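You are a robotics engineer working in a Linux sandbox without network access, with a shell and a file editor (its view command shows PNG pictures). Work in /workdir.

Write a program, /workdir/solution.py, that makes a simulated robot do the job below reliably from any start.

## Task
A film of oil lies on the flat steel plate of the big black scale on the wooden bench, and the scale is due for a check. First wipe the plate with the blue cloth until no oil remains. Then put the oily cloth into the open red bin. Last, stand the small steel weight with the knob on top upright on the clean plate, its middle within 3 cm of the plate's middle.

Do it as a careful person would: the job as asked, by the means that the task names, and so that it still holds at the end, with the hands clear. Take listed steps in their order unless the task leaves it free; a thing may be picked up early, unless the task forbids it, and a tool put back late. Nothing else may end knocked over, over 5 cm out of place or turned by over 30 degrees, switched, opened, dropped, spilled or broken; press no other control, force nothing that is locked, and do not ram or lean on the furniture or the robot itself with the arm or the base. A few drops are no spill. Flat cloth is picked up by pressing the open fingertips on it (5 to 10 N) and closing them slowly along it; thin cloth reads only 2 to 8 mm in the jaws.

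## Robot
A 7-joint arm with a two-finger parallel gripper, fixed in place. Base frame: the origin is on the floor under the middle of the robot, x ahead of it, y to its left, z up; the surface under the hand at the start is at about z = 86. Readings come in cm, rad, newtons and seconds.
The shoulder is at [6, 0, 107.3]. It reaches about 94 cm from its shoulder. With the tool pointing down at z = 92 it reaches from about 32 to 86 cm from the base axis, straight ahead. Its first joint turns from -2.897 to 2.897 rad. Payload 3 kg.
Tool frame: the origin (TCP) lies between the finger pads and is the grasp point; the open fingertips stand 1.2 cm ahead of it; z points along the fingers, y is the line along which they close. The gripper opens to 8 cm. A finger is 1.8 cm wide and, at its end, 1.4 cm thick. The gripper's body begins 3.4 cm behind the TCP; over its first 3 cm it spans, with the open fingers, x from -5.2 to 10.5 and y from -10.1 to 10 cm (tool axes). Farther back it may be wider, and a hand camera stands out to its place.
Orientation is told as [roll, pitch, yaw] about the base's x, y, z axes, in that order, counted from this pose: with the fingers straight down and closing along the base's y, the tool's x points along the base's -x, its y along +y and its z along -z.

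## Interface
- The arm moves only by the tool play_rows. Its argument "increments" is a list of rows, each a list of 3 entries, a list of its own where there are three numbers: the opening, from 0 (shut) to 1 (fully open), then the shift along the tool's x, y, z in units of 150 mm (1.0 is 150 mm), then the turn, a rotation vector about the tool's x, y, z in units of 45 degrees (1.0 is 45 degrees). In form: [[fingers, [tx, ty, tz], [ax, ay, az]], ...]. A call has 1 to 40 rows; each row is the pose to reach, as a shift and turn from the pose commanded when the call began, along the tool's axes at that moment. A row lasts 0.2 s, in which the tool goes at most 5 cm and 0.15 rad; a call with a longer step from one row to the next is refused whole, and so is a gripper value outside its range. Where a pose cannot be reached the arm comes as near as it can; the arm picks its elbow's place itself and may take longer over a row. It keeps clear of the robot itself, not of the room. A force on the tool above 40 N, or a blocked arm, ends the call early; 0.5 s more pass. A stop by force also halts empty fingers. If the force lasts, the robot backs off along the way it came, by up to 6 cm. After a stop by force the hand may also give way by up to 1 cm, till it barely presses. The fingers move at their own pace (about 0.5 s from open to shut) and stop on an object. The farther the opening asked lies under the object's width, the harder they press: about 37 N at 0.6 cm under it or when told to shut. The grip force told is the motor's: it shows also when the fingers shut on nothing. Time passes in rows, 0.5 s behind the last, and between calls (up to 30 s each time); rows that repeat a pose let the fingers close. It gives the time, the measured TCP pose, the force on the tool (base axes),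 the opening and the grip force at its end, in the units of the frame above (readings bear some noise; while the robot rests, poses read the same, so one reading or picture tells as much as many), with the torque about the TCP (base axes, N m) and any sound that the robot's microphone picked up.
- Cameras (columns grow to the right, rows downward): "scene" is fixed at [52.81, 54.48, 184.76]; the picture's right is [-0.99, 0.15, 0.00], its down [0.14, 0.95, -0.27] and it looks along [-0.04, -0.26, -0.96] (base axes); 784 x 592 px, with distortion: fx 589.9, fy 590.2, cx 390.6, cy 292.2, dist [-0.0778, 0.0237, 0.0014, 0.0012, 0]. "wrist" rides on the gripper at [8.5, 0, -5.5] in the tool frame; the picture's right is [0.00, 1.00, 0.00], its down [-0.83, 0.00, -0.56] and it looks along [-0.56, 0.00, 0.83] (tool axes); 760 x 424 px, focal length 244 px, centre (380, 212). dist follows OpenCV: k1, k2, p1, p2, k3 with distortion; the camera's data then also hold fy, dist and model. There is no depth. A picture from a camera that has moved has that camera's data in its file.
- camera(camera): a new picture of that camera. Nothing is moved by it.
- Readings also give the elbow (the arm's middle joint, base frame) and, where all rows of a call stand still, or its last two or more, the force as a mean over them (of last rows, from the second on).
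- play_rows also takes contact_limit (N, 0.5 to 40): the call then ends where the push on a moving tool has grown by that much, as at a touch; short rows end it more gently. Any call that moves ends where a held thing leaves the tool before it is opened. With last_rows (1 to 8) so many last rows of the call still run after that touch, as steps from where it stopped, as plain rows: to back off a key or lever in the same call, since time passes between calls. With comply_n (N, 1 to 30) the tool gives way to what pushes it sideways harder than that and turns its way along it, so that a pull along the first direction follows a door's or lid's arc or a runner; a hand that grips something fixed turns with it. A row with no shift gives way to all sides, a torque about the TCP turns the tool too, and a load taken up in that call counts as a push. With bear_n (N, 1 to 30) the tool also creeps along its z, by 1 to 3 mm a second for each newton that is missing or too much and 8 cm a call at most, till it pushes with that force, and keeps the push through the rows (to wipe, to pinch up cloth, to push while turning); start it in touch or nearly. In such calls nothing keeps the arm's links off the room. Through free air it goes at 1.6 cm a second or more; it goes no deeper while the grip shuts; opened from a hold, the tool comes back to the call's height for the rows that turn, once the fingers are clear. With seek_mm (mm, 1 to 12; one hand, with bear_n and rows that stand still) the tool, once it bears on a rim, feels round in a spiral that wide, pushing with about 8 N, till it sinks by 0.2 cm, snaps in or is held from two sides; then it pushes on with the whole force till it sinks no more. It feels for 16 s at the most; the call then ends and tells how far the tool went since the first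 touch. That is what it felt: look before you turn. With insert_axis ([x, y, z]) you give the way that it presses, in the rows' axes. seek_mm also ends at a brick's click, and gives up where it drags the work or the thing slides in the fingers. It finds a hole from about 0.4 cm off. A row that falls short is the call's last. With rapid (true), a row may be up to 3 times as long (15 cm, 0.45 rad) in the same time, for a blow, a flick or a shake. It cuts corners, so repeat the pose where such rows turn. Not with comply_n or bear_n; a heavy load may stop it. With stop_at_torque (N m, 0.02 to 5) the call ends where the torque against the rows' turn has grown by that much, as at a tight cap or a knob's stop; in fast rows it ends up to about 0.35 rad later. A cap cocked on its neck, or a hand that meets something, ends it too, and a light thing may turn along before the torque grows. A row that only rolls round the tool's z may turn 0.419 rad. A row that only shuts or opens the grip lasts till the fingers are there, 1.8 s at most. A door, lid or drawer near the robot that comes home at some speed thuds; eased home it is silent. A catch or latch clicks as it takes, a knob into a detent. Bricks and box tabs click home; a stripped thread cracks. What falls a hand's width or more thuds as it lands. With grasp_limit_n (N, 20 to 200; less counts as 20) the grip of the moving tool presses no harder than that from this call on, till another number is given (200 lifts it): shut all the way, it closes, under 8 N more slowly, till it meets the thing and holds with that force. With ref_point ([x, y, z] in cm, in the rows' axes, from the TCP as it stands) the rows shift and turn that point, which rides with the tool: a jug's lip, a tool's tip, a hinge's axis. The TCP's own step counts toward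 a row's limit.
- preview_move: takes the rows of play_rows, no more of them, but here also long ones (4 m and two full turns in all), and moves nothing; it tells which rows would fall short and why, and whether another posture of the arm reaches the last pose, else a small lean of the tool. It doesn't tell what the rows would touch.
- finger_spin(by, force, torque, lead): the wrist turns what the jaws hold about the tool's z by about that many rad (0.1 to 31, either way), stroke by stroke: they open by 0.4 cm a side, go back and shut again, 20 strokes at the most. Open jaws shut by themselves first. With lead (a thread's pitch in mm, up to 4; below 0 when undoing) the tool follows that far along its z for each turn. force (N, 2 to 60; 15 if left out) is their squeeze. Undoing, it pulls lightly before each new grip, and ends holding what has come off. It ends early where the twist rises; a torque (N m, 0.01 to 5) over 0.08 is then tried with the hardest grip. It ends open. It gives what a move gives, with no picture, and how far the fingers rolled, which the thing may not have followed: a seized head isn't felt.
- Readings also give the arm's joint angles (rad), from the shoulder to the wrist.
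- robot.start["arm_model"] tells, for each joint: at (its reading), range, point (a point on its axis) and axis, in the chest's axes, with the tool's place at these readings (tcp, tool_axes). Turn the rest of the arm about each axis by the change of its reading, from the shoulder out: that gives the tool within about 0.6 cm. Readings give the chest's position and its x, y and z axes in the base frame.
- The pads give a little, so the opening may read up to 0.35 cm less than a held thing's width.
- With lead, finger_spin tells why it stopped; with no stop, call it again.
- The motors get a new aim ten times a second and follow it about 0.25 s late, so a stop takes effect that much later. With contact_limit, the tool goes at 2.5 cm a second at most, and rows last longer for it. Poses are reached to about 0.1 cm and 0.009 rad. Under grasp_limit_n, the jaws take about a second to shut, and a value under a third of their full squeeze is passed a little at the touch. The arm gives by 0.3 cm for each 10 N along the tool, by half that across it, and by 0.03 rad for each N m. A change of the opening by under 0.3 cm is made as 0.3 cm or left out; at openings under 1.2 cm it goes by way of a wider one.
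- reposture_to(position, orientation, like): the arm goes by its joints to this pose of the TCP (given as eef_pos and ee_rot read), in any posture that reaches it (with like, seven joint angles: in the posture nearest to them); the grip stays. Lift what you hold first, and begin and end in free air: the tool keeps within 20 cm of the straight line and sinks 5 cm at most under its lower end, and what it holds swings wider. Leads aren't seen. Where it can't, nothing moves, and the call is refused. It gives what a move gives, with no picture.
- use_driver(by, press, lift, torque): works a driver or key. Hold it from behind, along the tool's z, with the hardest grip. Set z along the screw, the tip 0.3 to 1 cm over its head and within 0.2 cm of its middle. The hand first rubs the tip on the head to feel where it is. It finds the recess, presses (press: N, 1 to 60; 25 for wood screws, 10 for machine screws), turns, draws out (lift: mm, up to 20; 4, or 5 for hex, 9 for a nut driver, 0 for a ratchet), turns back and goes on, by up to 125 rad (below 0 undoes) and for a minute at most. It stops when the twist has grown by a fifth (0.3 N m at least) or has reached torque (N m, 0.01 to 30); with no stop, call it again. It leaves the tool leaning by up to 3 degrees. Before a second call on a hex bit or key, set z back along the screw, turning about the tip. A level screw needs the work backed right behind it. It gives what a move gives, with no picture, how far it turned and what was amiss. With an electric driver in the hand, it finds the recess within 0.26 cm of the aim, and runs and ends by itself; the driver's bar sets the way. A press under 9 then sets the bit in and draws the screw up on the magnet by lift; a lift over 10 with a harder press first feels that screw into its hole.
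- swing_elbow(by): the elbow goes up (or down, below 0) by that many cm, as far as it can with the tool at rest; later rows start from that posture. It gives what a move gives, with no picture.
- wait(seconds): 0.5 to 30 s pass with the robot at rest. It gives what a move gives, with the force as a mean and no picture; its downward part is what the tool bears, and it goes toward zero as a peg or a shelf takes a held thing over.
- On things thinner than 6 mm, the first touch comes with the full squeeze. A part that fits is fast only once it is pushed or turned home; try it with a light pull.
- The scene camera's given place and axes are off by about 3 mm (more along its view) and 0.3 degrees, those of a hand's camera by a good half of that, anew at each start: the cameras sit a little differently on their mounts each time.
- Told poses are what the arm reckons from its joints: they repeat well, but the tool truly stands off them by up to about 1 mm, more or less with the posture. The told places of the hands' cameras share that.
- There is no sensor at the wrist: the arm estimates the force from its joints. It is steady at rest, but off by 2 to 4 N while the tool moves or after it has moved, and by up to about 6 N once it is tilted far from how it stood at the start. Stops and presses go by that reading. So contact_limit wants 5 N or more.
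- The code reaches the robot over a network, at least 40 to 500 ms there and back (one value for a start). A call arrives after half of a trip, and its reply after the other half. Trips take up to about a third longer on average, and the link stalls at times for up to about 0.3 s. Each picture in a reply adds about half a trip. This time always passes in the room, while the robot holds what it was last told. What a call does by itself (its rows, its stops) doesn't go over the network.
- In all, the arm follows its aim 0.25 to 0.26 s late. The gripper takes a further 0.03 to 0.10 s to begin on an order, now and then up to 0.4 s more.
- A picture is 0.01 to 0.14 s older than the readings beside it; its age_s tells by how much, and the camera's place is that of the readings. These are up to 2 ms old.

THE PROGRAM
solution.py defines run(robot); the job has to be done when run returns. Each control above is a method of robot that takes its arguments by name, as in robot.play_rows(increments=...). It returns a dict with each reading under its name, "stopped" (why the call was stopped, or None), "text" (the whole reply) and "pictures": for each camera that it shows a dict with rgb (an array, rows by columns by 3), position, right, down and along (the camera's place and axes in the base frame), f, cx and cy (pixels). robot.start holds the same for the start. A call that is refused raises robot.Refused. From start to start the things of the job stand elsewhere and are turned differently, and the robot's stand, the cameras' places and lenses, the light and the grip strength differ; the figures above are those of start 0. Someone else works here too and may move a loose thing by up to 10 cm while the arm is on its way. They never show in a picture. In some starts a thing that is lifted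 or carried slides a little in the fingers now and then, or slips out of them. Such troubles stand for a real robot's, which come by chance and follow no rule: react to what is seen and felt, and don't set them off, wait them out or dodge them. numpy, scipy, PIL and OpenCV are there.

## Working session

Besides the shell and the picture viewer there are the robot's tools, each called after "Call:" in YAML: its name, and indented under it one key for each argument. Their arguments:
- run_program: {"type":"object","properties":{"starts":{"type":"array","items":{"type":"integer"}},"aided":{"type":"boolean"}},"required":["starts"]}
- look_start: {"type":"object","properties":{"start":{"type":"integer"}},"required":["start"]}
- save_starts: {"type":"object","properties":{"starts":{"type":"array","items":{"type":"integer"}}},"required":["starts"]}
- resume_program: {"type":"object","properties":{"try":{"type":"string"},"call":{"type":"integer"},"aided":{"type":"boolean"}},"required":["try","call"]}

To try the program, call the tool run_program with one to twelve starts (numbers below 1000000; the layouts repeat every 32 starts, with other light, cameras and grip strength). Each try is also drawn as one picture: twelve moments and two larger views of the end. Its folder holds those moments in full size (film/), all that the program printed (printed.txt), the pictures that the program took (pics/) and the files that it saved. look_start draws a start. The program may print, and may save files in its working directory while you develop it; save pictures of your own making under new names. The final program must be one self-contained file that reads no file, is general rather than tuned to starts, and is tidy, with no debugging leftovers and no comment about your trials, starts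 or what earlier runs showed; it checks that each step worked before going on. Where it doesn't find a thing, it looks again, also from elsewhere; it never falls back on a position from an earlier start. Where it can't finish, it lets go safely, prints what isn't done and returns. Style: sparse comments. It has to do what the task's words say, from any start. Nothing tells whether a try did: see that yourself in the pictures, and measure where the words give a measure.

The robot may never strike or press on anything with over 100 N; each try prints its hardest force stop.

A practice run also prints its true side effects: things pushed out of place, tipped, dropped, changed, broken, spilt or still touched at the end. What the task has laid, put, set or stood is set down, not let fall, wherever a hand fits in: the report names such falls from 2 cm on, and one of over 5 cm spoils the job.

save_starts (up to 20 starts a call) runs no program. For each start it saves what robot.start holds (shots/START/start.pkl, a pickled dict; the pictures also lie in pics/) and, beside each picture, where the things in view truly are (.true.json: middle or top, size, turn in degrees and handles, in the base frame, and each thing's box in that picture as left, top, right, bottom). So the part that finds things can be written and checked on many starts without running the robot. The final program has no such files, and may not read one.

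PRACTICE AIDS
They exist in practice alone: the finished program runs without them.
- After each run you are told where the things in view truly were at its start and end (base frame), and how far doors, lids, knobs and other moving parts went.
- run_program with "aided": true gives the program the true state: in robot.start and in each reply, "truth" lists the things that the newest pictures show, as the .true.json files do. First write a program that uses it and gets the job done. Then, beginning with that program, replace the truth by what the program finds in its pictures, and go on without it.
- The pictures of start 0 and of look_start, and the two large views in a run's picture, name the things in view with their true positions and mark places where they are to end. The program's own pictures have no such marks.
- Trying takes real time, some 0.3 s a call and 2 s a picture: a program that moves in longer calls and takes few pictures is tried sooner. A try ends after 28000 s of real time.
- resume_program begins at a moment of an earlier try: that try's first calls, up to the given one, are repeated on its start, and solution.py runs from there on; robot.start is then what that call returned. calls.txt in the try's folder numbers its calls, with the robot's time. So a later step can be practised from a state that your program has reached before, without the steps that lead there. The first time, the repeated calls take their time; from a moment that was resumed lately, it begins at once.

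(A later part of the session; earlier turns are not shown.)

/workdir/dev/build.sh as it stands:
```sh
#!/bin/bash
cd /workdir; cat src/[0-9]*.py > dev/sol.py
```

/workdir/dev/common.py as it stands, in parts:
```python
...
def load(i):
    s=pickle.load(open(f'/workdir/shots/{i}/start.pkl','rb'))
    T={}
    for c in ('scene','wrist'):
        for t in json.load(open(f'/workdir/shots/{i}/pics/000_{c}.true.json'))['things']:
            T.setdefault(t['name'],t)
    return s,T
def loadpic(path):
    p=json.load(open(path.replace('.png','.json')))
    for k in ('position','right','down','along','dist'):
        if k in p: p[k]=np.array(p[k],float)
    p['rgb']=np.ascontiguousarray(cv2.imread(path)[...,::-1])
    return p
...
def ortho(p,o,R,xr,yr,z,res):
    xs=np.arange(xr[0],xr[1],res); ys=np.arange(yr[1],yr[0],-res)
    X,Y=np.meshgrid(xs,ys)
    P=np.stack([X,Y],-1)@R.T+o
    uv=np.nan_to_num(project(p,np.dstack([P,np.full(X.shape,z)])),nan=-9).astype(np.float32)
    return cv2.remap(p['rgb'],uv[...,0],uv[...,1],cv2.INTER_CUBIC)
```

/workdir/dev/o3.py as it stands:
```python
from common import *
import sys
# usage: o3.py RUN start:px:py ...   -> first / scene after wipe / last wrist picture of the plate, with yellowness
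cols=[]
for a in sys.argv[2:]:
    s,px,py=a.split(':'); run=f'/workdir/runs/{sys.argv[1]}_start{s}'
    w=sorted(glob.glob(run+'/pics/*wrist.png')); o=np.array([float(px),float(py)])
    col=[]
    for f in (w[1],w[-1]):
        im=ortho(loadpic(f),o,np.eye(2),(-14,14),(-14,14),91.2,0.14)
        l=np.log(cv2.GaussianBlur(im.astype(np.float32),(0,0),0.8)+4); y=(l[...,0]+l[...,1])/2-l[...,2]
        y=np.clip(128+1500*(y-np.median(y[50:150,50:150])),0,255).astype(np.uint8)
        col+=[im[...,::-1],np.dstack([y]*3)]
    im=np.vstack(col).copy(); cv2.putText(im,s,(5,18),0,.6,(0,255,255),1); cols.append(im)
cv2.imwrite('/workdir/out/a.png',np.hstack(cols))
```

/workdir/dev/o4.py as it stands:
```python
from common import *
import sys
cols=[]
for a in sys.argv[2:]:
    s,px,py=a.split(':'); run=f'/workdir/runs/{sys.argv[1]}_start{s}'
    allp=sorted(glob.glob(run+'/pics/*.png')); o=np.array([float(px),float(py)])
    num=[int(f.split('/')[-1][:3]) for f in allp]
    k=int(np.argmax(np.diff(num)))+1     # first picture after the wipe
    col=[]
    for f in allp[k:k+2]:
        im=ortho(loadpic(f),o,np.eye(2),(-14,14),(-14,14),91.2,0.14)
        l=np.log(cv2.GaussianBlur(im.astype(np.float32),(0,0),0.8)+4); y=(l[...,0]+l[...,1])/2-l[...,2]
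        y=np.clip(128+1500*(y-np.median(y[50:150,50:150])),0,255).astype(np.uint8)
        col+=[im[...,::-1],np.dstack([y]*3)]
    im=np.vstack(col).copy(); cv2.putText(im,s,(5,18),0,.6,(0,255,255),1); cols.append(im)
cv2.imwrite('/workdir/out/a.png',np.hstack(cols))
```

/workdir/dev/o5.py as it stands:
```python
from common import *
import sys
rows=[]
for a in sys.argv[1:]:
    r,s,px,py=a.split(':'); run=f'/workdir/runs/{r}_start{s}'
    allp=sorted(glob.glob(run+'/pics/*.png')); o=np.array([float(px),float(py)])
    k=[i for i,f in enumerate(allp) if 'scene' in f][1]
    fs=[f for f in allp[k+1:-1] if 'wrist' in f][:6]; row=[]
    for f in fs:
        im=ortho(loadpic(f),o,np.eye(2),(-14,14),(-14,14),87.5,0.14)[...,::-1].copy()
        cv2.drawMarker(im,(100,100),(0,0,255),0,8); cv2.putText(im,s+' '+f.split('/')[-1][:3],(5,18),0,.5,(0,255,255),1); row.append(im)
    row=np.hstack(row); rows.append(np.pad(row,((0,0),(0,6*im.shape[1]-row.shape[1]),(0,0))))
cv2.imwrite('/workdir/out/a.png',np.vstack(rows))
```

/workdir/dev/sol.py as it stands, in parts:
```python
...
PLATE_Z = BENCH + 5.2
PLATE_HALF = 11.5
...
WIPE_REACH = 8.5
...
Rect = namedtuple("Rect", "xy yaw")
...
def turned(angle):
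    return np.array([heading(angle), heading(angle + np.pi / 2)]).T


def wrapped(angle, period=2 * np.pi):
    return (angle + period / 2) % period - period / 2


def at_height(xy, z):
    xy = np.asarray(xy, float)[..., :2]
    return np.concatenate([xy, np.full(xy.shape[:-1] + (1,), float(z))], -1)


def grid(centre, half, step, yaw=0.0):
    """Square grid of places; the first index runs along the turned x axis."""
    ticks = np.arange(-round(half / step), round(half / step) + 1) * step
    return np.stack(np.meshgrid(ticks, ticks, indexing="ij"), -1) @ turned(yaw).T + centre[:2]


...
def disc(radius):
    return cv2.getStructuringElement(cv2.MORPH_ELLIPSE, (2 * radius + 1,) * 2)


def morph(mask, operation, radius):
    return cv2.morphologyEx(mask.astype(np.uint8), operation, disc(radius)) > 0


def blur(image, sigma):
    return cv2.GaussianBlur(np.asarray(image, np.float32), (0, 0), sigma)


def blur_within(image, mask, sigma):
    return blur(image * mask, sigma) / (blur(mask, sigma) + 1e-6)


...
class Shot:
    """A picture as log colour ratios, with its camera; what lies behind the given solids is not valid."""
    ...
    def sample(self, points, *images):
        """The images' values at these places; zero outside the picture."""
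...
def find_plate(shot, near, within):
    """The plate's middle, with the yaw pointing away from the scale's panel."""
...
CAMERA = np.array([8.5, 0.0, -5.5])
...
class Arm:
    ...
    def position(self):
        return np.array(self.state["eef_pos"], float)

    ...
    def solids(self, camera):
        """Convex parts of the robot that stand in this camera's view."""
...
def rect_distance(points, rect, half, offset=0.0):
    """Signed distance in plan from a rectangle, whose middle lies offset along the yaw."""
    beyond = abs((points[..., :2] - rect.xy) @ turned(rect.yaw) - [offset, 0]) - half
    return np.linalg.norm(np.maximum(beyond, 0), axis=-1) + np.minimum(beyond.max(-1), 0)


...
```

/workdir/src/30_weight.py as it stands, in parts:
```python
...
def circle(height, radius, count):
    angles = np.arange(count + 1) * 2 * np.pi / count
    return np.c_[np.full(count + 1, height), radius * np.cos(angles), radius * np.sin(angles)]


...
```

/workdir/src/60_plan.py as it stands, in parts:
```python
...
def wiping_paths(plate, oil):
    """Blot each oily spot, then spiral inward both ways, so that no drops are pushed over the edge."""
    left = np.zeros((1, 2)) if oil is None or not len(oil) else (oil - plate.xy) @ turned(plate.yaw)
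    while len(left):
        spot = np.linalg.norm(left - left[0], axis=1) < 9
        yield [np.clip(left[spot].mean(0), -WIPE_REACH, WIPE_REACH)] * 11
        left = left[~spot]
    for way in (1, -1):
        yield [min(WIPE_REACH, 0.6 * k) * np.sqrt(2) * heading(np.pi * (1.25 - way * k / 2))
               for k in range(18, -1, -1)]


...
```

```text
truly, at the end (base frame, cm): microfiber cloth middle [34.9, 57.4, 88.2], its own corners [[30.4, 54.3, 86.5], [39.1, 54.1, 86.4], [38.8, 59.3, 86.4], [33.6, 60.3, 86.4]], 25% lying open; reject bin middle [34.6, 57.1, 88.7], turned -99.0 degrees; check weight middle [46.5, 26.4, 93.9], turned -177.0 degrees; postal scale pan top top [46.6, 26.0, 91.2], turned -90.0 degrees; postal scale pan middle [46.6, 26.0, 90.9], slid to 0.01 (shut -0.1, open 0.9); postal scale middle [43.1, 25.5, 87.7], turned -90.0 degrees; postal scale power switch middle [31.1, 35.4, 89.2], turned to -9.0 degrees (shut -9.0, open 9.0); insert press power switch middle [80.6, 18.5, 90.8], turned to -9.0 degrees (shut -9.0, open 9.0); insert press ram middle [80.0, 7.0, 113.6], slid to -0.0 (shut -0.2, open 7.2); sensor housing middle [55.0, -5.0, 87.2], turned -107.0 degrees; insert press sliding jig middle [77.7, 7.0, 88.2], slid to 0.0 (shut 0.0, open 10.0); hardware cabinet springs drawer middle [90.2, 31.0, 108.8], slid to 0.0 (shut 0.0, open 12.5); hardware cabinet clips drawer middle [90.2, 31.0, 102.0], slid to 0.0 (shut 0.0, open 12.5); nut middle [86.0, 41.5, 94.1], turned -90.0 degrees; washer middle [89.5, 31.0, 93.9], turned -90.0 degrees; hardware cabinet washers drawer middle [90.2, 31.0, 95.2], slid to 0.0 (shut 0.0, open 12.5)
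truly, parts that move: postal scale power switch turns from -9 (shut) to 9 (open) degrees: -9 at the start, -9 to -9 on the way, -9 at the end; postal scale pan slides from -1 (shut) to 9 (open) mm: 0 at the start, 0 to 0.6 on the way, 0.1 at the end; postal scale tare button slides from 0 (shut) to 2 (open) mm: -0 at the start, -0 to -0 on the way, -0 at the end; magnifier lamp head turns from -45 (shut) to 45 (open) degrees: 0.1 at the start, 0.1 to 0.1 on the way, 0.1 at the end; insert press ram slides from -2 (shut) to 72 (open) mm: -0 at the start, -0 to -0 on the way, -0 at the end; insert press power switch turns from -9 (shut) to 9 (open) degrees: -9 at the start, -9 to -9 on the way, -9 at the end; color fan deck purple leaf turns from -80 (shut) to 80 (open) degrees: 42 at the start, 42 to 42 on the way, 42 at the end; color fan deck pink leaf turns from -80 (shut) to 80 (open) degrees: 30 at the start, 30 to 30 on the way, 30 at the end
The plate is wiped, the cloth is in the bin and the weight stands on the plate.

start 342: the program ran to its end; ended at 178 s after 70 calls; force stops 0; side effects: none; picture: runs/028_start342/film.png
truly, at the start (base frame, cm): microfiber cloth middle [53.2, 50.8, 86.1], its own corners [[43.4, 61.1, 86.2], [42.9, 41.6, 86.1], [62.1, 40.9, 86.1], [63.1, 60.5, 86.1]], 100% lying open; reject bin middle [32.2, 44.2, 88.7], turned 42.0 degrees; check weight middle [75.6, 25.8, 88.7], turned -104.0 degrees; postal scale pan top top [46.6, 21.0, 91.2], turned -90.0 degrees; postal scale power switch middle [31.1, 30.4, 89.2], turned to -9.0 degrees (shut -9.0, open 9.0); color fan deck purple leaf middle [45.2, 67.3, 89.1], turned to 42.0 degrees (shut -80.0, open 80.0); color fan deck pink leaf middle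 [44.3, 68.2, 88.8], turned to 30.0 degrees (shut -80.0, open 80.0); postal scale pan middle [46.6, 21.0, 90.9], slid to 0.0 (shut -0.1, open 0.9); color fan deck red leaf middle [43.6, 69.2, 88.4], turned to 18.0 degrees (shut -80.0, open 80.0); color fan deck orange leaf middle [43.1, 70.4, 88.1], turned to 6.0 degrees (shut -80.0, open 80.0); postal scale middle [43.1, 20.5, 87.7], turned -90.0 degrees; color fan deck yellow leaf middle [42.9, 71.6, 87.7], turned to -6.0 degrees (shut -80.0, open 80.0); color fan deck middle [43.0, 71.0, 87.8], turned -80.0 degrees; color fan deck green leaf middle [43.0, 72.9, 87.3], turned to -18.0 degrees (shut -80.0, open 80.0); color fan deck teal leaf middle [43.3, 74.1, 87.0], turned to -30.0 degrees (shut -80.0, open 80.0); safety goggles middle [-1.0, 58.0, 89.7], turned 0.0 degrees
truly, at the end (base frame, cm): microfiber cloth middle [32.2, 43.9, 88.2], its own corners [[30.6, 42.3, 86.6], [29.7, 46.0, 86.4], [33.4, 44.4, 86.4], [37.2, 45.7, 86.6]], 20% lying open; reject bin middle [32.2, 44.2, 88.7], turned 42.0 degrees; check weight middle [46.5, 20.9, 93.9], turned -13.0 degrees; postal scale pan top top [46.6, 21.0, 91.2], turned -90.0 degrees; postal scale pan middle [46.6, 21.0, 90.9], slid to 0.01 (shut -0.1, open 0.9); postal scale middle [43.1, 20.5, 87.7], turned -90.0 degrees; postal scale power switch middle [31.1, 30.4, 89.2], turned to -9.0 degrees (shut -9.0, open 9.0); postal scale tare button middle [31.3, 11.8, 89.1], slid to -0.0 (shut 0.0, open 0.2); insert press power switch middle [80.6, 13.5, 90.8], turned to -9.0 degrees (shut -9.0, open 9.0); insert press ram middle [80.0, 2.0, 113.6], slid to -0.0 (shut -0.2, open 7.2); sensor housing middle [55.0, -10.0, 87.2], turned -107.0 degrees; insert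 press sliding jig middle [77.7, 2.0, 88.2], slid to 0.0 (shut 0.0, open 10.0); hardware cabinet springs drawer middle [90.2, 26.0, 108.8], slid to 0.0 (shut 0.0, open 12.5); hardware cabinet clips drawer middle [90.2, 26.0, 102.0], slid to 0.0 (shut 0.0, open 12.5); nut middle [86.0, 36.5, 94.1], turned -90.0 degrees; washer middle [89.5, 26.0, 93.9], turned -90.0 degrees
truly, parts that move: postal scale power switch turns from -9 (shut) to 9 (open) degrees: -9 at the start, -9 to -9 on the way, -9 at the end; color fan deck purple leaf turns from -80 (shut) to 80 (open) degrees: 42 at the start, 42 to 42 on the way, 42 at the end; color fan deck pink leaf turns from -80 (shut) to 80 (open) degrees: 30 at the start, 30 to 30 on the way, 30 at the end; postal scale pan slides from -1 (shut) to 9 (open) mm: 0 at the start, 0 to 0.6 on the way, 0.1 at the end; color fan deck red leaf turns from -80 (shut) to 80 (open) degrees: 18 at the start, 18 to 18 on the way, 18 at the end; color fan deck orange leaf turns from -80 (shut) to 80 (open) degrees: 6 at the start, 6 to 6 on the way, 6 at the end; color fan deck yellow leaf turns from -80 (shut) to 80 (open) degrees: -6 at the start, -6 to -6 on the way, -6 at the end; color fan deck green leaf turns from -80 (shut) to 80 (open) degrees: -18 at the start, -18 to -18 on the way, -18 at the end
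The plate is wiped, the cloth is in the bin and the weight stands on the plate.
```

```bash
cd /workdir/dev; A="332:41.6:16 333:41.6:16 334:51.6:21 335:46.6:21 336:46.6:16 337:46.6:16 338:46.6:21 339:46.6:21 340:46.6:21 341:46.6:26 342:46.6:21"; python o4.py 028 $A; cp ../out/a.png ../out/b.png; python o3.py 028 $A; python - <<'E'
from common import *
a=cv2.imread('/workdir/out/a.png'); b=cv2.imread('/workdir/out/b.png')
bins={332:(29.4,47.7),333:(26.6,46.5),334:(38.7,53.4),335:(32.1,56),336:(33.4,44.3),337:(32.2,40.9),338:(33,47.4),339:(31.6,56.6),340:(31.7,43.7),341:(34.6,57.1),342:(32.2,44.2)}
row=[]
for s,o in bins.items():
    allp=sorted(glob.glob(f'/workdir/runs/028_start{s}/pics/*.png'))
    k=[i for i,f in enumerate(allp) if 'scene' in f][1]
    row.append(ortho(loadpic(allp[k-1]),np.array(o),np.eye(2),(-14,14),(-14,14),90,0.14)[...,::-1])
row=cv2.resize(np.hstack(row),(a.shape[1],200))
im=np.vstack([a[:200],b[:200],b[200:400],b[400:600],a[400:600],row])
cv2.imwrite('/workdir/out/c.png',cv2.resize(im,None,fx=0.85,fy=0.85,interpolation=cv2.INTER_AREA))
E
sed -i 's/\[:6\]/[:9]/; s/6\*im.shape/9*im.shape/; s/(-14,14),(-14,14),87.5,0.14/(-24,24),(-24,24),87.5,0.24/' o5.py; python o5.py 028:332:60:30 028:333:60:35 028:335:64:35 028:336:64:35 028:337:67.5:39.7
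cd ..; cmp solution.py runs/028_start342/solution.py && cmp solution.py runs/026_start247/solution.py && echo unchanged; grep -nE 'open\(|pickle|trace|truth|import ' solution.py; cat runs/02[678]_*/printed.txt | sort | uniq -c
```

```text
unchanged
5:from collections import namedtuple
6:from itertools import product
8:import cv2
9:import numpy as np
10:from scipy import ndimage, optimize, spatial
11:from scipy.spatial.transform import Rotation
     32 The plate is wiped, the cloth is in the bin and the weight stands on the plate.
      7 Trying again: the weight is not where it was seen
      7 Trying again: the weight slipped out
```

View /workdir/out/c.png

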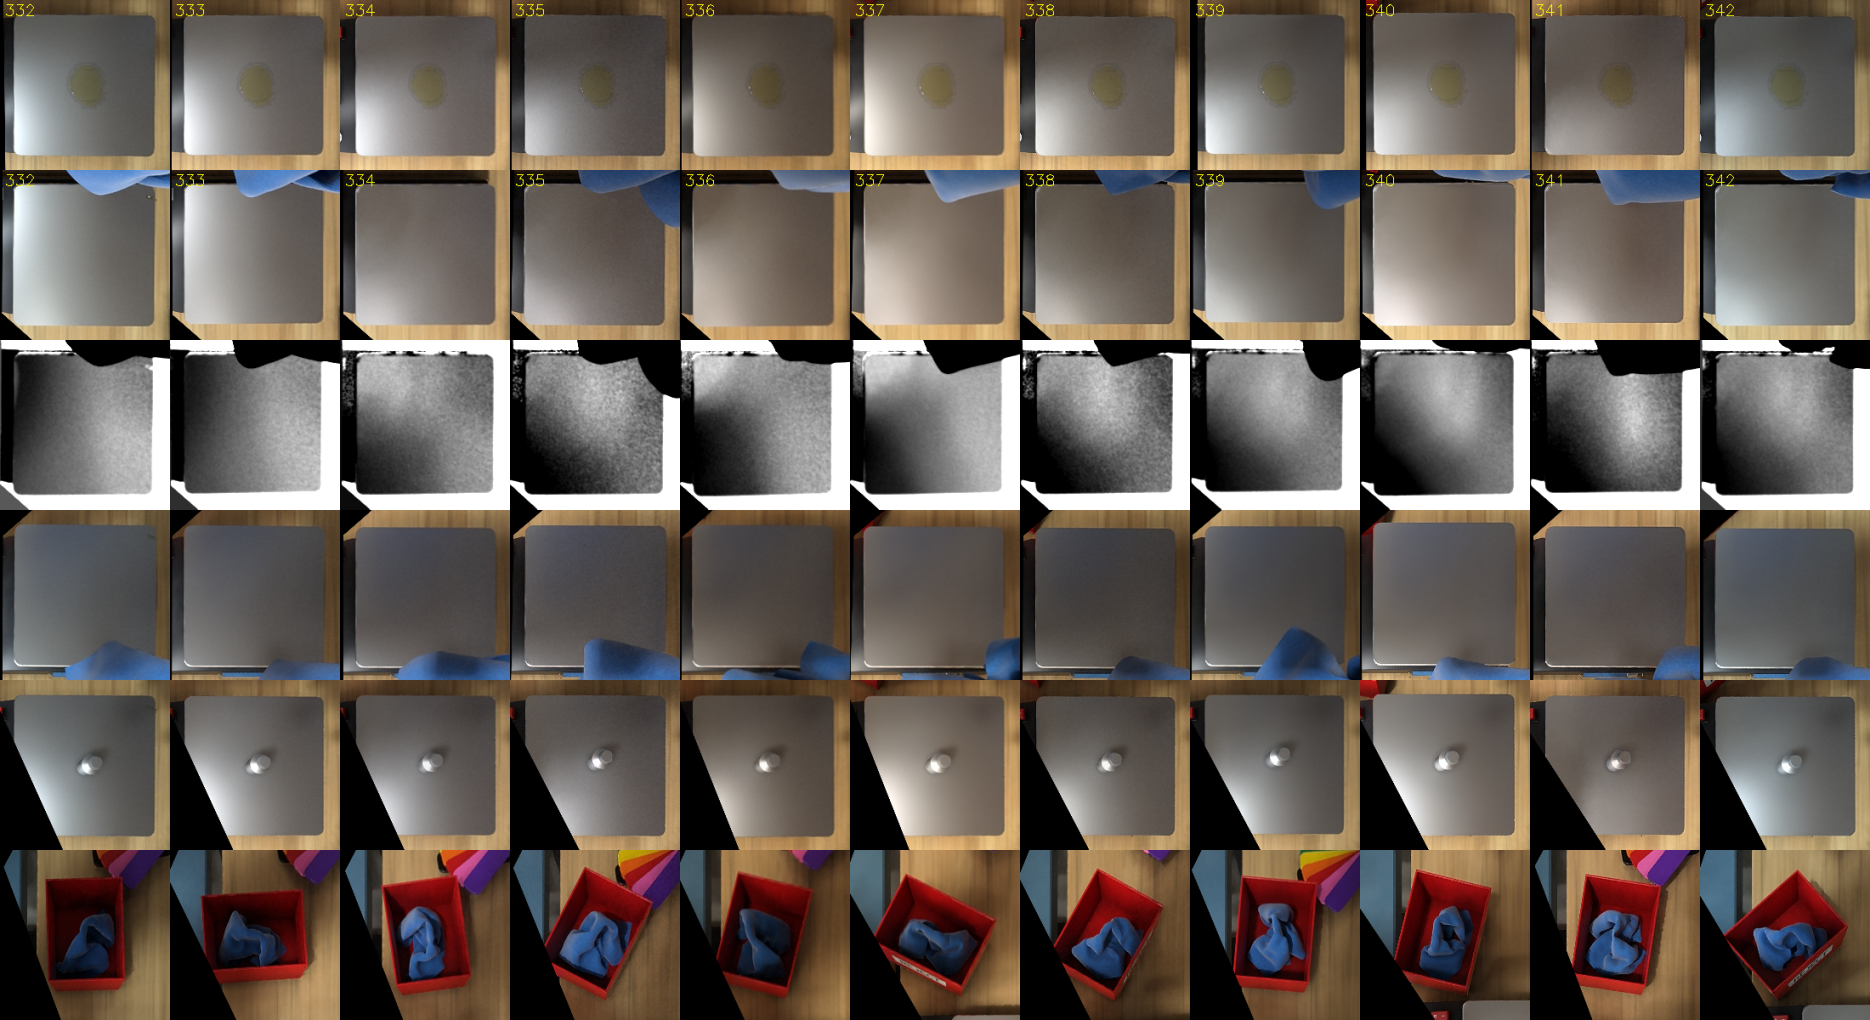

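View /workdir/out/a.png

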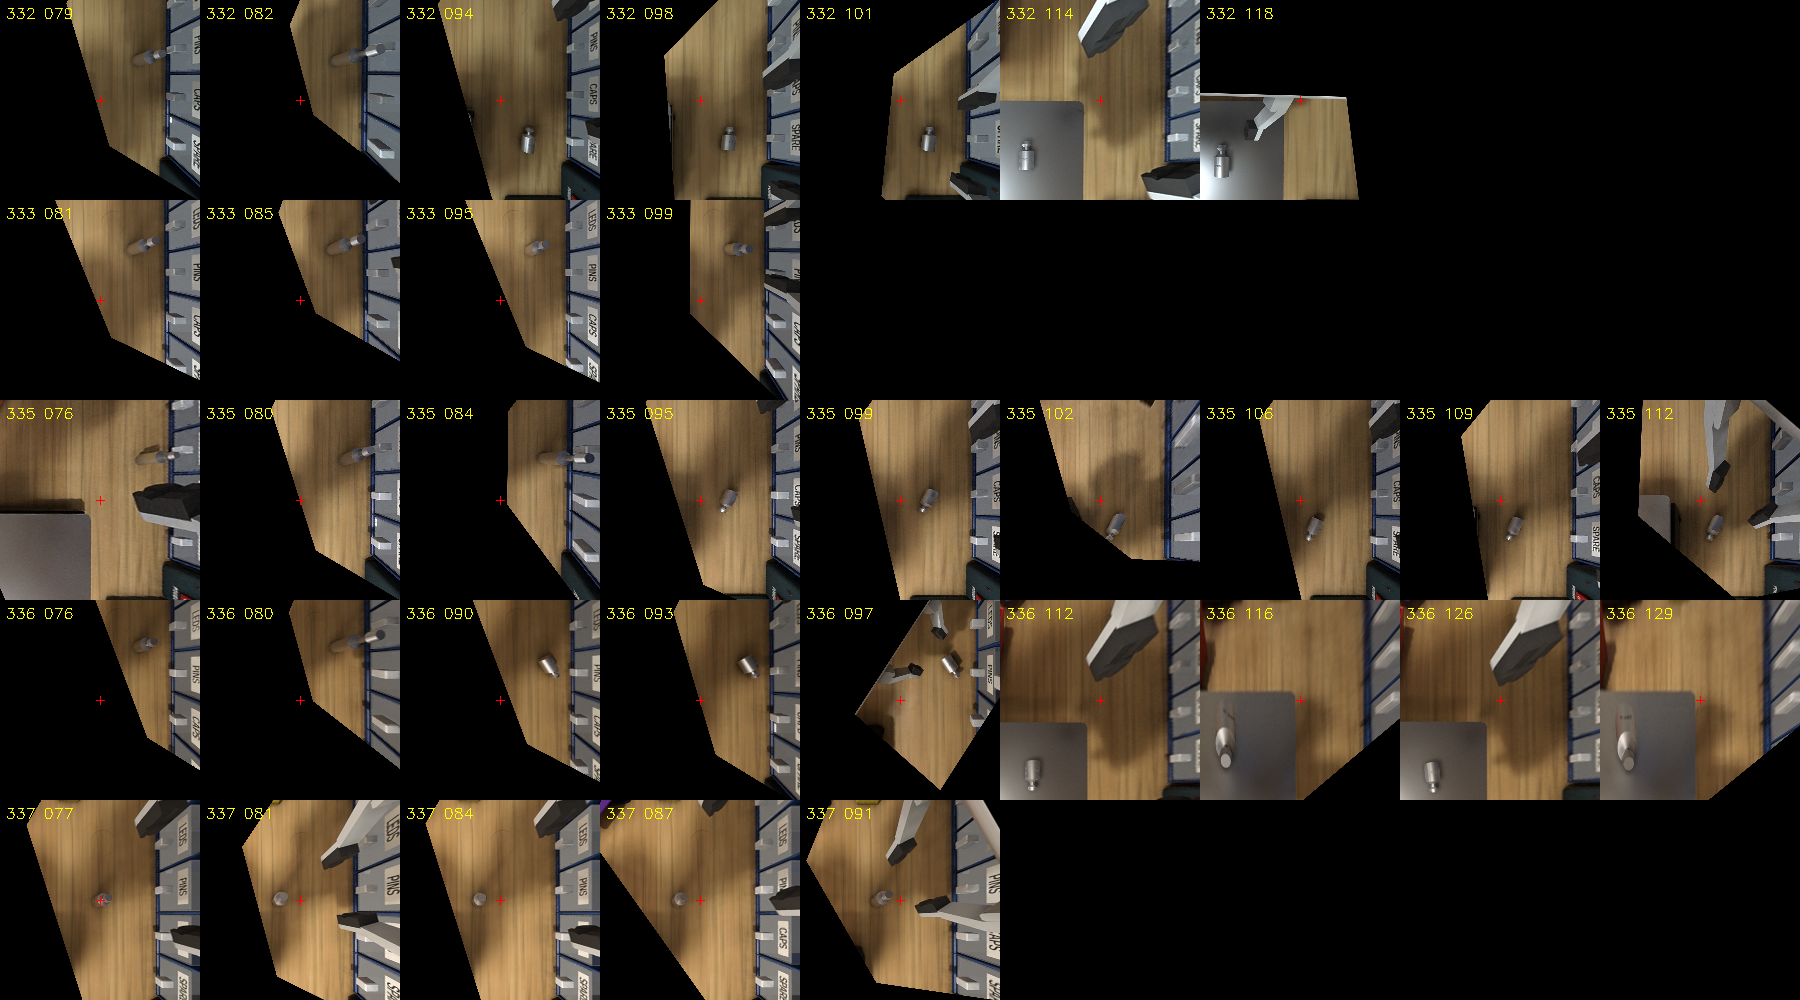

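```bash
cd /workdir/dev; python - <<'E'
from common import *
run='/workdir/runs/028_start332'
fs=sorted(glob.glob(run+'/pics/*wrist.png')); print([f[-13:-10] for f in fs])
pick=[fs[1],fs[4],fs[5],fs[6],fs[7],fs[8],fs[-3],fs[-1]]
top=[];bot=[]
for f in pick:
    im=ortho(loadpic(f),np.array([41.6+10,16+9.5]),np.eye(2),(-3.5,3.5),(-3.5,3.5),91.2,0.03)
    l=np.log(cv2.GaussianBlur(im.astype(np.float32),(0,0),3)+4); y=(l[...,0]+l[...,1])/2-l[...,2]
    y=np.clip(128+1200*(y-np.median(y[80:200,20:120])),0,255).astype(np.uint8)
    a=np.clip(im[...,::-1].astype(np.float32)*1.5,0,255).astype(np.uint8).copy(); cv2.putText(a,f[-13:-10],(5,18),0,.6,(0,255,255),1)
    top.append(a); bot.append(np.dstack([y]*3))
cv2.imwrite('/workdir/out/a.png',np.vstack([np.hstack(top),np.hstack(bot)]))
E
```

```text
['000', '002', '006', '010', '014', '023', '026', '060', '063', '065', '075', '079', '082', '094', '098', '101', '114', '118', '130']
```

View /workdir/out/a.png

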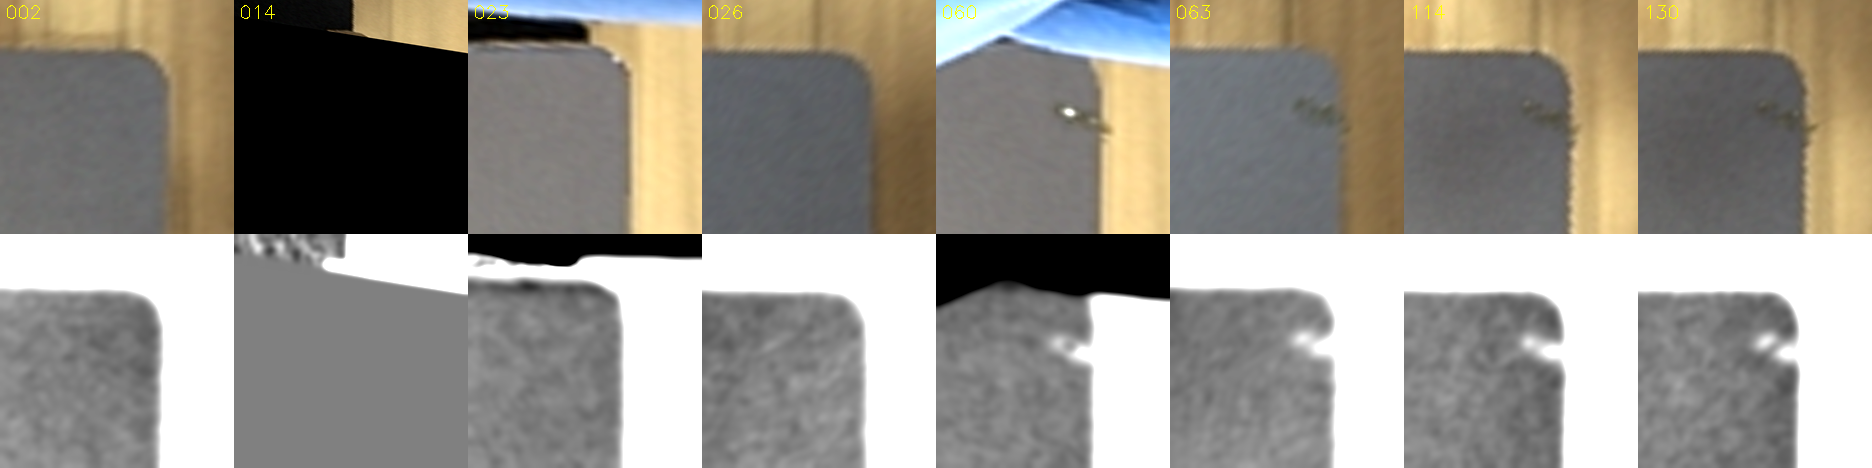

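```bash
cd /workdir/dev; cat common.py | head -40; bash build.sh; python - <<'E'
from common import *
import sol
run='/workdir/runs/028_start332'
def S(n): return sol.Shot(loadpic(glob.glob(f'{run}/pics/{n}*wrist.png')[0]),[])
def at(s,x,y,z=91.2,r=0.1):
    p=sol.at_height(sol.grid(np.array([x,y]),r,0.05),z); return np.round([v.mean() for v in s.sample(p,s.warm,s.green,s.light)],3)
for n in ('002','026','060','063','130'):
    s=S(n); print(n,'wood_warm',round(s.wood_warm,2),'centre',at(s,41.6,16,r=.6),'steel',at(s,50,24,r=.6),'wood',at(s,54.6,24,r=.5))
for n in ('060','063','130'):
    s=S(n); print(n)
    for x in np.arange(51.4,53.6,0.3): print('  ',round(x,1),at(s,x,25.6-(x-52)*0.35),at(s,x,23.5))
E
```

```text
import pickle,json,numpy as np,cv2,glob
def load(i):
    s=pickle.load(open(f'/workdir/shots/{i}/start.pkl','rb'))
    T={}
    for c in ('scene','wrist'):
        for t in json.load(open(f'/workdir/shots/{i}/pics/000_{c}.true.json'))['things']:
            T.setdefault(t['name'],t)
    return s,T
def loadpic(path):
    p=json.load(open(path.replace('.png','.json')))
    for k in ('position','right','down','along','dist'):
        if k in p: p[k]=np.array(p[k],float)
    p['rgb']=np.ascontiguousarray(cv2.imread(path)[...,::-1])
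    return p
def project(p,X):
    d=np.asarray(X,float)-p['position']
    z=d@p['along']; z=np.where(z>1e-3,z,np.nan)
    x=d@p['right']/z; y=d@p['down']/z
    if 'dist' in p:
        k1,k2,p1,p2,k3=p['dist']; r=x*x+y*y
        g=1+k1*r+k2*r*r+k3*r**3
        x,y=x*g+2*p1*x*y+p2*(r+2*x*x), y*g+p1*(r+2*y*y)+2*p2*x*y
    return np.stack([p['f']*x+p['cx'],p.get('fy',p['f'])*y+p['cy']],-1)
def room(T):
    pan=T['postal scale pan top']; a=np.radians(pan['yaw']+90)
    return np.array(pan['top'][:2]),np.array([[np.cos(a),-np.sin(a)],[np.sin(a),np.cos(a)]])
def ortho(p,o,R,xr,yr,z,res):
    xs=np.arange(xr[0],xr[1],res); ys=np.arange(yr[1],yr[0],-res)
    X,Y=np.meshgrid(xs,ys)
    P=np.stack([X,Y],-1)@R.T+o
    uv=np.nan_to_num(project(p,np.dstack([P,np.full(X.shape,z)])),nan=-9).astype(np.float32)
    return cv2.remap(p['rgb'],uv[...,0],uv[...,1],cv2.INTER_CUBIC)
002 wood_warm 0.5 centre [0.313 0.142 4.522] steel [ 3.000e-03 -1.000e-03  4.344e+00] wood [0.6   0.106 4.393]
026 wood_warm 0.47 centre [0.312 0.136 4.125] steel [-6.200e-02 -3.000e-03  4.232e+00] wood [0.635 0.098 4.053]
060 wood_warm 0.55 centre [0.028 0.015 4.862] steel [ 4.000e-02 -2.000e-03  4.476e+00] wood [0.51  0.111 4.898]
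063 wood_warm 0.47 centre [-4.300e-02  1.000e-03  4.516e+00] steel [-7.100e-02 -1.000e-03  4.403e+00] wood [0.618 0.101 4.254]
130 wood_warm 0.53 centre [-0.045  0.009  5.367] steel [ 0.02  -0.006  4.17 ] wood [0.521 0.113 4.765]
060
   51.4 [0.057 0.005 4.428] [0.039 0.    4.459]
   51.7 [0.091 0.022 4.394] [4.400e-02 1.000e-03 4.463e+00]
   52.0 [0.073 0.03  4.708] [ 0.044 -0.     4.455]
   52.3 [0.128 0.042 4.464] [ 0.036 -0.     4.443]
   52.6 [0.186 0.049 4.313] [6.300e-02 4.000e-03 4.454e+00]
   52.9 [0.288 0.066 4.42 ] [0.237 0.039 4.527]
   53.2 [0.474 0.107 4.628] [0.409 0.081 4.845]
   53.5 [0.495 0.109 4.894] [0.485 0.101 4.95 ]
063
   51.4 [-6.600e-02  2.000e-03  4.385e+00] [-5.900e-02  3.000e-03  4.379e+00]
   51.7 [-0.036  0.012  4.354] [-5.90e-02 -1.00e-03  4.37e+00]
   52.0 [-0.021  0.013  4.298] [-6.20e-02 -2.00e-03  4.37e+00]
   52.3 [-0.007  0.03   4.254] [-0.059 -0.009  4.359]
   52.6 [0.016 0.034 4.237] [-0.063 -0.007  4.349]
   52.9 [0.021 0.032 4.264] [-0.     0.008  4.346]
   53.2 [0.21  0.045 4.29 ] [0.247 0.037 4.295]
   53.5 [0.478 0.092 4.308] [0.51  0.085 4.291]
130
   51.4 [ 1.400e-02 -1.000e-03  4.125e+00] [0.000e+00 2.000e-03 4.221e+00]
   51.7 [0.077 0.009 4.065] [ 3.000e-03 -5.000e-03  4.236e+00]
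   52.0 [0.06  0.009 4.05 ] [-0.006 -0.006  4.242]
   52.3 [0.082 0.024 4.064] [-0.012 -0.007  4.238]
   52.6 [0.131 0.044 4.032] [-3.00e-03 -4.00e-03  4.24e+00]
   52.9 [0.197 0.037 4.11 ] [0.142 0.015 4.284]
   53.2 [0.434 0.095 4.313] [0.382 0.074 4.635]
   53.5 [0.527 0.11  4.545] [0.523 0.115 4.683]
```

```bash
cd /workdir/dev; cat > oilset.py <<'E'
from common import *
import sol,os
from sol import *
class H(sol.Arm):
    def __init__(s,p):
        A=np.array([[0,1,0],[-.83,0,-.56],[-.56,0,.83]]); A/=np.linalg.norm(A,axis=1,keepdims=True)
        s.R=np.array([p['right'],p['down'],p['along']]).T@A; s.P=p['position']-s.R@CAMERA
    rotation=property(lambda s:s.R); position=property(lambda s:s.P); gap=0.4
def shot(f):
    p=loadpic(f); return Shot(p,H(p).solids('wrist'))
def entries(pattern):
    out=[]
    for run in sorted(glob.glob(f'/workdir/runs/{pattern}_start*')):
        fs=sorted(glob.glob(run+'/pics/*wrist.png')); num=[int(f.split('/')[-1][:3]) for f in fs]
        k=int(np.argmax(np.diff(num)))+1
        if np.diff(num).max()<25: continue
        first=shot(fs[1]); pl=find_plate(first,first.position[:2]+8*np.r_[H(first.camera).R[:2,0]]*-1,20)
        if pl is None: print('no plate',run); continue
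        seen=[np.r_[pl.xy,pl.yaw]]
        for f in fs[k-2:k+2]:
            q=find_plate(shot(f),pl.xy,3)
            if q: seen.append(np.r_[q.xy,pl.yaw+wrapped(q.yaw-pl.yaw,np.pi/2)])
        m=np.median(seen,0); out.append((run.split('/')[-1],m,fs[k-2:k],fs[k:k+2]))
    return out
if __name__=='__main__':
    E=sum([entries(p) for p in ('011','014','015','021','026','027','028')],[])
    pickle.dump(E,open('oilset.pkl','wb')); print(len(E))
E
python oilset.py
cat > t11.py <<'E'
from oilset import *
E=pickle.load(open('oilset.pkl','rb'))
def rim(shots,plate):
    places=grid(plate.xy,PLATE_HALF+2,0.125,plate.yaw); loc=abs((places-plate.xy)@turned(plate.yaw))
    on=rect_distance(places,plate,PLATE_HALF-1.5)<1.25
    res=[]
    for s in shots:
        y,seen=s.sample(at_height(places,PLATE_Z),s.warm/2+s.green,s.valid&(s.warm>s.wood_warm-0.9))
        seen=morph(seen>0.99,cv2.MORPH_ERODE,6)
        bg=np.where(loc[...,0]>loc[...,1],ndimage.median_filter(y,(1,41)),ndimage.median_filter(y,(41,1)))
        r=blur(y-bg,1.6); res.append(np.where(seen,cv2.dilate(r,disc(3)),9))
    r=np.min(res,0); r[r>8]=0; r*=on&(loc.max(-1)>PLATE_HALF-2)
    k=r.argmax(); return r.max(),((places-plate.xy)@turned(plate.yaw)).reshape(-1,2)[k]
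rows=[]
for name,m,pre,post in E:
    pl=Rect(m[:2],m[2]); rows.append((name,)+rim([shot(f) for f in pre],pl)+rim([shot(f) for f in post],pl))
print('pre',np.round(sorted(r[1] for r in rows)[-8:],3),'median',np.median([r[1] for r in rows]))
for r in sorted(rows,key=lambda r:-r[3])[:12]: print(r[0],round(r[1],3),np.round(r[2],1),round(r[3],3),np.round(r[4],1))
for r in sorted(rows,key=lambda r:-r[1])[:5]: print('pre',r[0],round(r[1],3),np.round(r[2],1))
E
python t11.py
```

```text
55
pre [0.037 0.039 0.04  0.041 0.042 0.054 0.07  0.149] median 0.020244105
027_start323 0.019 [-11.1   7.7] 0.22 [-11.1  10.5]
028_start332 0.01 [-10.6  11. ] 0.073 [10.9  9.6]
027_start327 0.149 [-11.1  10.1] 0.047 [-10.5  11.1]
015_start234 0.04 [-10.5  11.1] 0.045 [-10.5  11.1]
027_start328 0.023 [-10.5  11.1] 0.043 [-10.5  11.1]
014_start226 0.024 [-10.5  11.1] 0.042 [-10.5  11.1]
021_start245 0.02 [-10.5  11.1] 0.038 [-10.5  11.1]
027_start322 0.037 [-10.5  11.1] 0.038 [-10.5  11.1]
021_start241 0.07 [-10.9  10.9] 0.037 [-10.5  11.1]
021_start244 0.017 [-10.5  11.1] 0.037 [-11.1   5.1]
015_start232 0.041 [-10.5  11.1] 0.036 [-11.1  10.5]
027_start330 0.019 [-11.1  10.5] 0.034 [-10.5  11.1]
pre 027_start327 0.149 [-11.1  10.1]
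pre 021_start241 0.07 [-10.9  10.9]
pre 028_start337 0.054 [-10.5  11.1]
pre 014_start229 0.042 [-10.8  11. ]
pre 015_start232 0.041 [-10.5  11.1]
```

```bash
cd /workdir/dev; cat > t12.py <<'E'
from oilset import *
import sys
E={e[0][4:]:e for e in pickle.load(open('oilset.pkl','rb'))}
cols=[]
for a in sys.argv[1:]:
    n,which,x,y=a.split(':'); _,m,pre,post=E['start'+n]; R=turned(m[2]); col=[]
    for f in (pre if which=='pre' else post):
        im=ortho(loadpic(f),m[:2]+R@[float(x),float(y)],R,(-3,3),(-3,3),91.2,0.03)
        a=np.clip(im[...,::-1].astype(np.float32)*1.5,0,255).astype(np.uint8).copy(); cv2.putText(a,n+which,(5,18),0,.6,(0,255,255),1)
        cv2.circle(a,(100,100),12,(255,0,255),1); col.append(a)
    cols.append(np.vstack(col))
cv2.imwrite('/workdir/out/a.png',np.hstack(cols))
E
python t12.py 323:post:-11.1:10.5 327:pre:-11.1:10.1 241:pre:-10.9:10.9 337:pre:-10.5:11.1 327:post:-10.5:11.1 234:post:-10.5:11.1 244:post:-11.1:5.1 332:post:10.9:9.6
```

```text
(no output)
```

View /workdir/out/a.png

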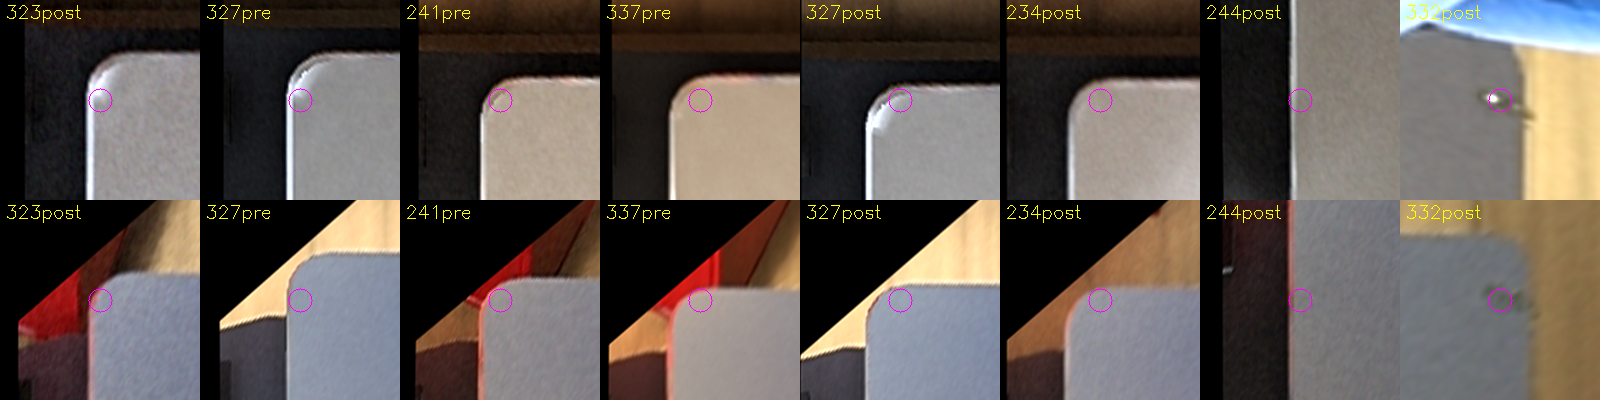

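```bash
cd /workdir/dev; cat > t11.py <<'E'
from oilset import *
E=pickle.load(open('oilset.pkl','rb'))
def resid(shots,plate):
    places=grid(plate.xy,PLATE_HALF+2,0.125,plate.yaw); L=(places-plate.xy)@turned(plate.yaw); loc=abs(L)
    out=[]
    for s in shots:
        w,g,l,seen=s.sample(at_height(places,PLATE_Z),s.warm,s.green,s.light,s.valid&(s.warm>s.wood_warm-0.9))
        seen=morph(seen>0.99,cv2.MORPH_ERODE,6)
        f=lambda y: blur(y-np.where(loc[...,0]>loc[...,1],ndimage.median_filter(y,(1,41)),ndimage.median_filter(y,(41,1))),1.6)
        out.append((f(w/2+g),f(g),f(l),seen))
    return L,out
D=[]
for name,m,pre,post in E:
    pl=Rect(m[:2],m[2])
    for tag,fs in (('pre',pre),('post',post)): D.append((name+tag,)+resid([shot(f) for f in fs],pl))
F={'y':lambda y,g,l:y,'g':lambda y,g,l:2*g,'yg':lambda y,g,l:np.minimum(y,2*g),'ygl':lambda y,g,l:np.minimum(np.minimum(y,2*g),-0.6*l),'g-l':lambda y,g,l:np.minimum(y,g-0.3*l)}
for key,fn in F.items():
  for inset in (0.25,0.5):
    rows=[]
    for name,L,out in D:
        on=(rect_distance(L,Rect(np.zeros(2),0),PLATE_HALF-1.5)<1.5-inset)&(abs(L).max(-1)>PLATE_HALF-2)
        r=np.min([np.where(s,cv2.dilate(fn(y,g,l)*on,disc(3)),9) for y,g,l,s in out],0); r[r>8]=0
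        rows.append((round(float(r.max()),3),name[9:],np.round(L.reshape(-1,2)[r.argmax()]).tolist()))
    rows.sort(reverse=True); print(key,inset,rows[:4],'med',rows[len(rows)//2][0])
E
python t11.py
```

```text
y 0.25 [(0.07, '332post', [11.0, 10.0]), (0.031, '323post', [-12.0, 10.0]), (0.026, '249post', [-11.0, 10.0]), (0.025, '322pre', [10.0, 9.0])] med 0.011
y 0.5 [(0.053, '332post', [10.0, 10.0]), (0.025, '322pre', [10.0, 9.0]), (0.024, '235post', [8.0, 11.0]), (0.018, '235pre', [5.0, 11.0])] med 0.01
g 0.25 [(0.062, '332post', [11.0, 10.0]), (0.051, '322pre', [10.0, 9.0]), (0.038, '328pre', [0.0, 10.0]), (0.036, '235post', [8.0, 11.0])] med 0.018
g 0.5 [(0.051, '322pre', [10.0, 9.0]), (0.045, '332post', [10.0, 10.0]), (0.038, '328pre', [0.0, 10.0]), (0.036, '235post', [8.0, 11.0])] med 0.017
yg 0.25 [(0.062, '332post', [11.0, 10.0]), (0.025, '322pre', [10.0, 9.0]), (0.024, '235post', [8.0, 11.0]), (0.019, '248pre', [-1.0, 11.0])] med 0.01
yg 0.5 [(0.045, '332post', [10.0, 10.0]), (0.025, '322pre', [10.0, 9.0]), (0.024, '235post', [8.0, 11.0]), (0.018, '235pre', [5.0, 11.0])] med 0.009
ygl 0.25 [(0.052, '332post', [11.0, 9.0]), (0.014, '244post', [9.0, 11.0]), (0.012, '237pre', [11.0, 6.0]), (0.012, '229post', [7.0, 10.0])] med 0.006
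ygl 0.5 [(0.031, '332post', [11.0, 9.0]), (0.014, '244post', [9.0, 11.0]), (0.012, '229post', [7.0, 10.0]), (0.011, '323pre', [10.0, -1.0])] med 0.005
g-l 0.25 [(0.061, '332post', [11.0, 9.0]), (0.025, '322pre', [10.0, 9.0]), (0.019, '235post', [8.0, 11.0]), (0.016, '331pre', [-11.0, -10.0])] med 0.009
g-l 0.5 [(0.045, '332post', [11.0, 9.0]), (0.025, '322pre', [10.0, 9.0]), (0.019, '235post', [8.0, 11.0]), (0.015, '328pre', [0.0, 10.0])] med 0.008
```

```bash
cd /workdir; cp src/35_oil.py dev/oil_old.txt; cat > src/35_oil.py <<'E'


def find_oil(shots, plate):
    """Places on the plate that look oily in every picture that shows them.

    A film is yellower than the steel around it. Drops, also at the very rim, are darker and greener than
    the strip that runs through them along the nearest edge.
    """
    places = grid(plate.xy, PLATE_HALF + 2, 0.125, plate.yaw)
    whole = rect_distance(places, plate, PLATE_HALF - 1.5) < 1.25
    inner = rect_distance(places, plate, PLATE_HALF - 2.5) < 1.5
    ahead, aside = np.moveaxis(abs((places - plate.xy) @ turned(plate.yaw)), -1, 0)

    def excess(image):
        strips = [ndimage.median_filter(image, size) for size in ((1, 41), (41, 1))]
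        return blur(image - np.where(ahead > aside, *strips), 1.6)

    oily, shown = whole.copy(), np.zeros_like(whole)
    for shot in shots:
        yellow, green, light, seen = shot.sample(
            at_height(places, PLATE_Z), shot.warm / 2 + shot.green, shot.green, shot.light,
            shot.valid & (shot.warm > shot.wood_warm - 0.9))
        seen = morph(seen > 0.99, cv2.MORPH_ERODE, 6) & whole
        drops = np.min([excess(yellow), 2 * excess(green), -0.6 * excess(light)], 0) > 0.022
        for _ in range(2):
            yellow = yellow - blur_within(yellow, seen & inner, 8)
        film = inner & (blur_within(yellow, seen & inner, 1.6) > 0.028)
        oily &= morph(seen & (film | drops), cv2.MORPH_DILATE, 3) | ~seen
        shown |= seen
    return places[oily & shown] if shown[whole].mean() > 0.85 else None

E
python - <<'E'
p='/workdir/src/60_plan.py'; s=open(p).read()
a='''    """Blot each oily spot, then spiral inward both ways, so that no drops are pushed over the edge."""'''
b='''    """Blot each oily spot and draw it inward, then spiral inward both ways, to keep drops off the edge."""'''
assert a in s; s=s.replace(a,b)
a='''        yield [np.clip(left[spot].mean(0), -WIPE_REACH, WIPE_REACH)] * 11
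'''
b='''        middle = np.clip(left[spot].mean(0), 0.8 - PLATE_HALF, PLATE_HALF - 0.8)
        yield [middle] * 10 + [np.clip(middle, -4, 4)]
'''
assert a in s; s=s.replace(a,b); open(p,'w').write(s)
E
bash dev/build.sh; cd dev; python - <<'E'
from oilset import *
import time
E=pickle.load(open('oilset.pkl','rb')); A=[]; n=0
for name,m,pre,post in E:
    pl=Rect(m[:2],m[2]); S=[shot(f) for f in post]; t=time.time(); o=find_oil(S,pl); t=time.time()-t
    p=find_oil([shot(f) for f in pre],pl); loc=(p-pl.xy)@turned(pl.yaw); A.append((len(p)/64,abs(loc).max(),len(list(wiping_paths(pl,p)))))
    if o is None or len(o): print(name,None if o is None else (len(o)/64,np.round((o.mean(0)-pl.xy)@turned(pl.yaw),1)))
print('pre area/extent/paths',np.min(A,0),np.max(A,0),'t',t)
E
python t12.py 244:post:9:11 229:post:7:10; cat cdrop.py | head -30; grep -n -m60 '' ../runs/028_start332/calls.txt | sed -n 22,48p | tr '\n' ';'
```

```text
028_start332 (0.765625, array([10.9,  9.4]))
pre area/extent/paths [18.9375  3.25    3.    ] [24.921875  4.        3.      ] t 0.27812790870666504

def run(robot):
    job=Job(robot); arm,room=job.arm,job.room
    rng=np.random.default_rng(int(abs(arm.position[0]*1000+arm.position[1]*37))+SEED)
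    def drop(P):
        job.go(job.over_plate(*P,CARRY_Z)); robot.wait(seconds=.5); arm.set_fingers(4,4,4); arm.set_fingers(0,0); job.cloth_xy=arm.position[:2]
    try:
        job.survey(); job.with_cloth(job.take_cloth)
        b=(room.bin.xy-room.plate.xy)@turned(room.plate.yaw)
        for n,P in enumerate(PLACES(rng)):
            drop(P); note('DROP',n); t0=arm.state['time_s']
            job.with_cloth(job.take_cloth); print('drop',n,_r(P),'retaken after',round(arm.state['time_s']-t0),'s gap',arm.gap)
        for n in range(RIMS):
            a=bearing(-b)+rng.uniform(-.3,.3); d=heading(a); k=next(k for k in np.arange(4,12,.25) if rect_distance(job.on_plate(*(b+k*d)),room.bin,BIN_HALF)>0)
            P=b+(k+rng.uniform(-1.5,1.5))*d
            drop(P); note('RIM',n); t0=arm.state['time_s']
            job.with_cloth(job.bin_cloth); print('rim',n,_r(P-b),'binned after',round(arm.state['time_s']-t0),'s')
    except (Failed,Hindered) as e: print('FAILED',e)
    finally: pickle.dump(LOG,open('log.pkl','wb'))
22:22 46.3 s play_rows;23:23 49.4 s play_rows;24:24 52.4 s play_rows;25:25 54.4 s play_rows;26:26 56.2 s play_rows;27:27 58.0 s play_rows;28:28 61.0 s play_rows;29:29 65.9 s play_rows;30:30 73.3 s play_rows;31:31 81.3 s play_rows;32:32 86.5 s play_rows;33:33 88.5 s play_rows;34:34 90.5 s play_rows;35:35 92.3 s play_rows;36:36 95.2 s play_rows;37:37 100.1 s play_rows;38:38 107.7 s play_rows;39:39 115.7 s play_rows;40:40 120.9 s play_rows;41:41 122.9 s play_rows;42:42 125.3 s play_rows;43:43 125.6 s camera;44:44 129.8 s play_rows;45:45 130.1 s camera;46:46 133.9 s play_rows;47:47 134.1 s camera;48:48 134.7 s preview_move;
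```

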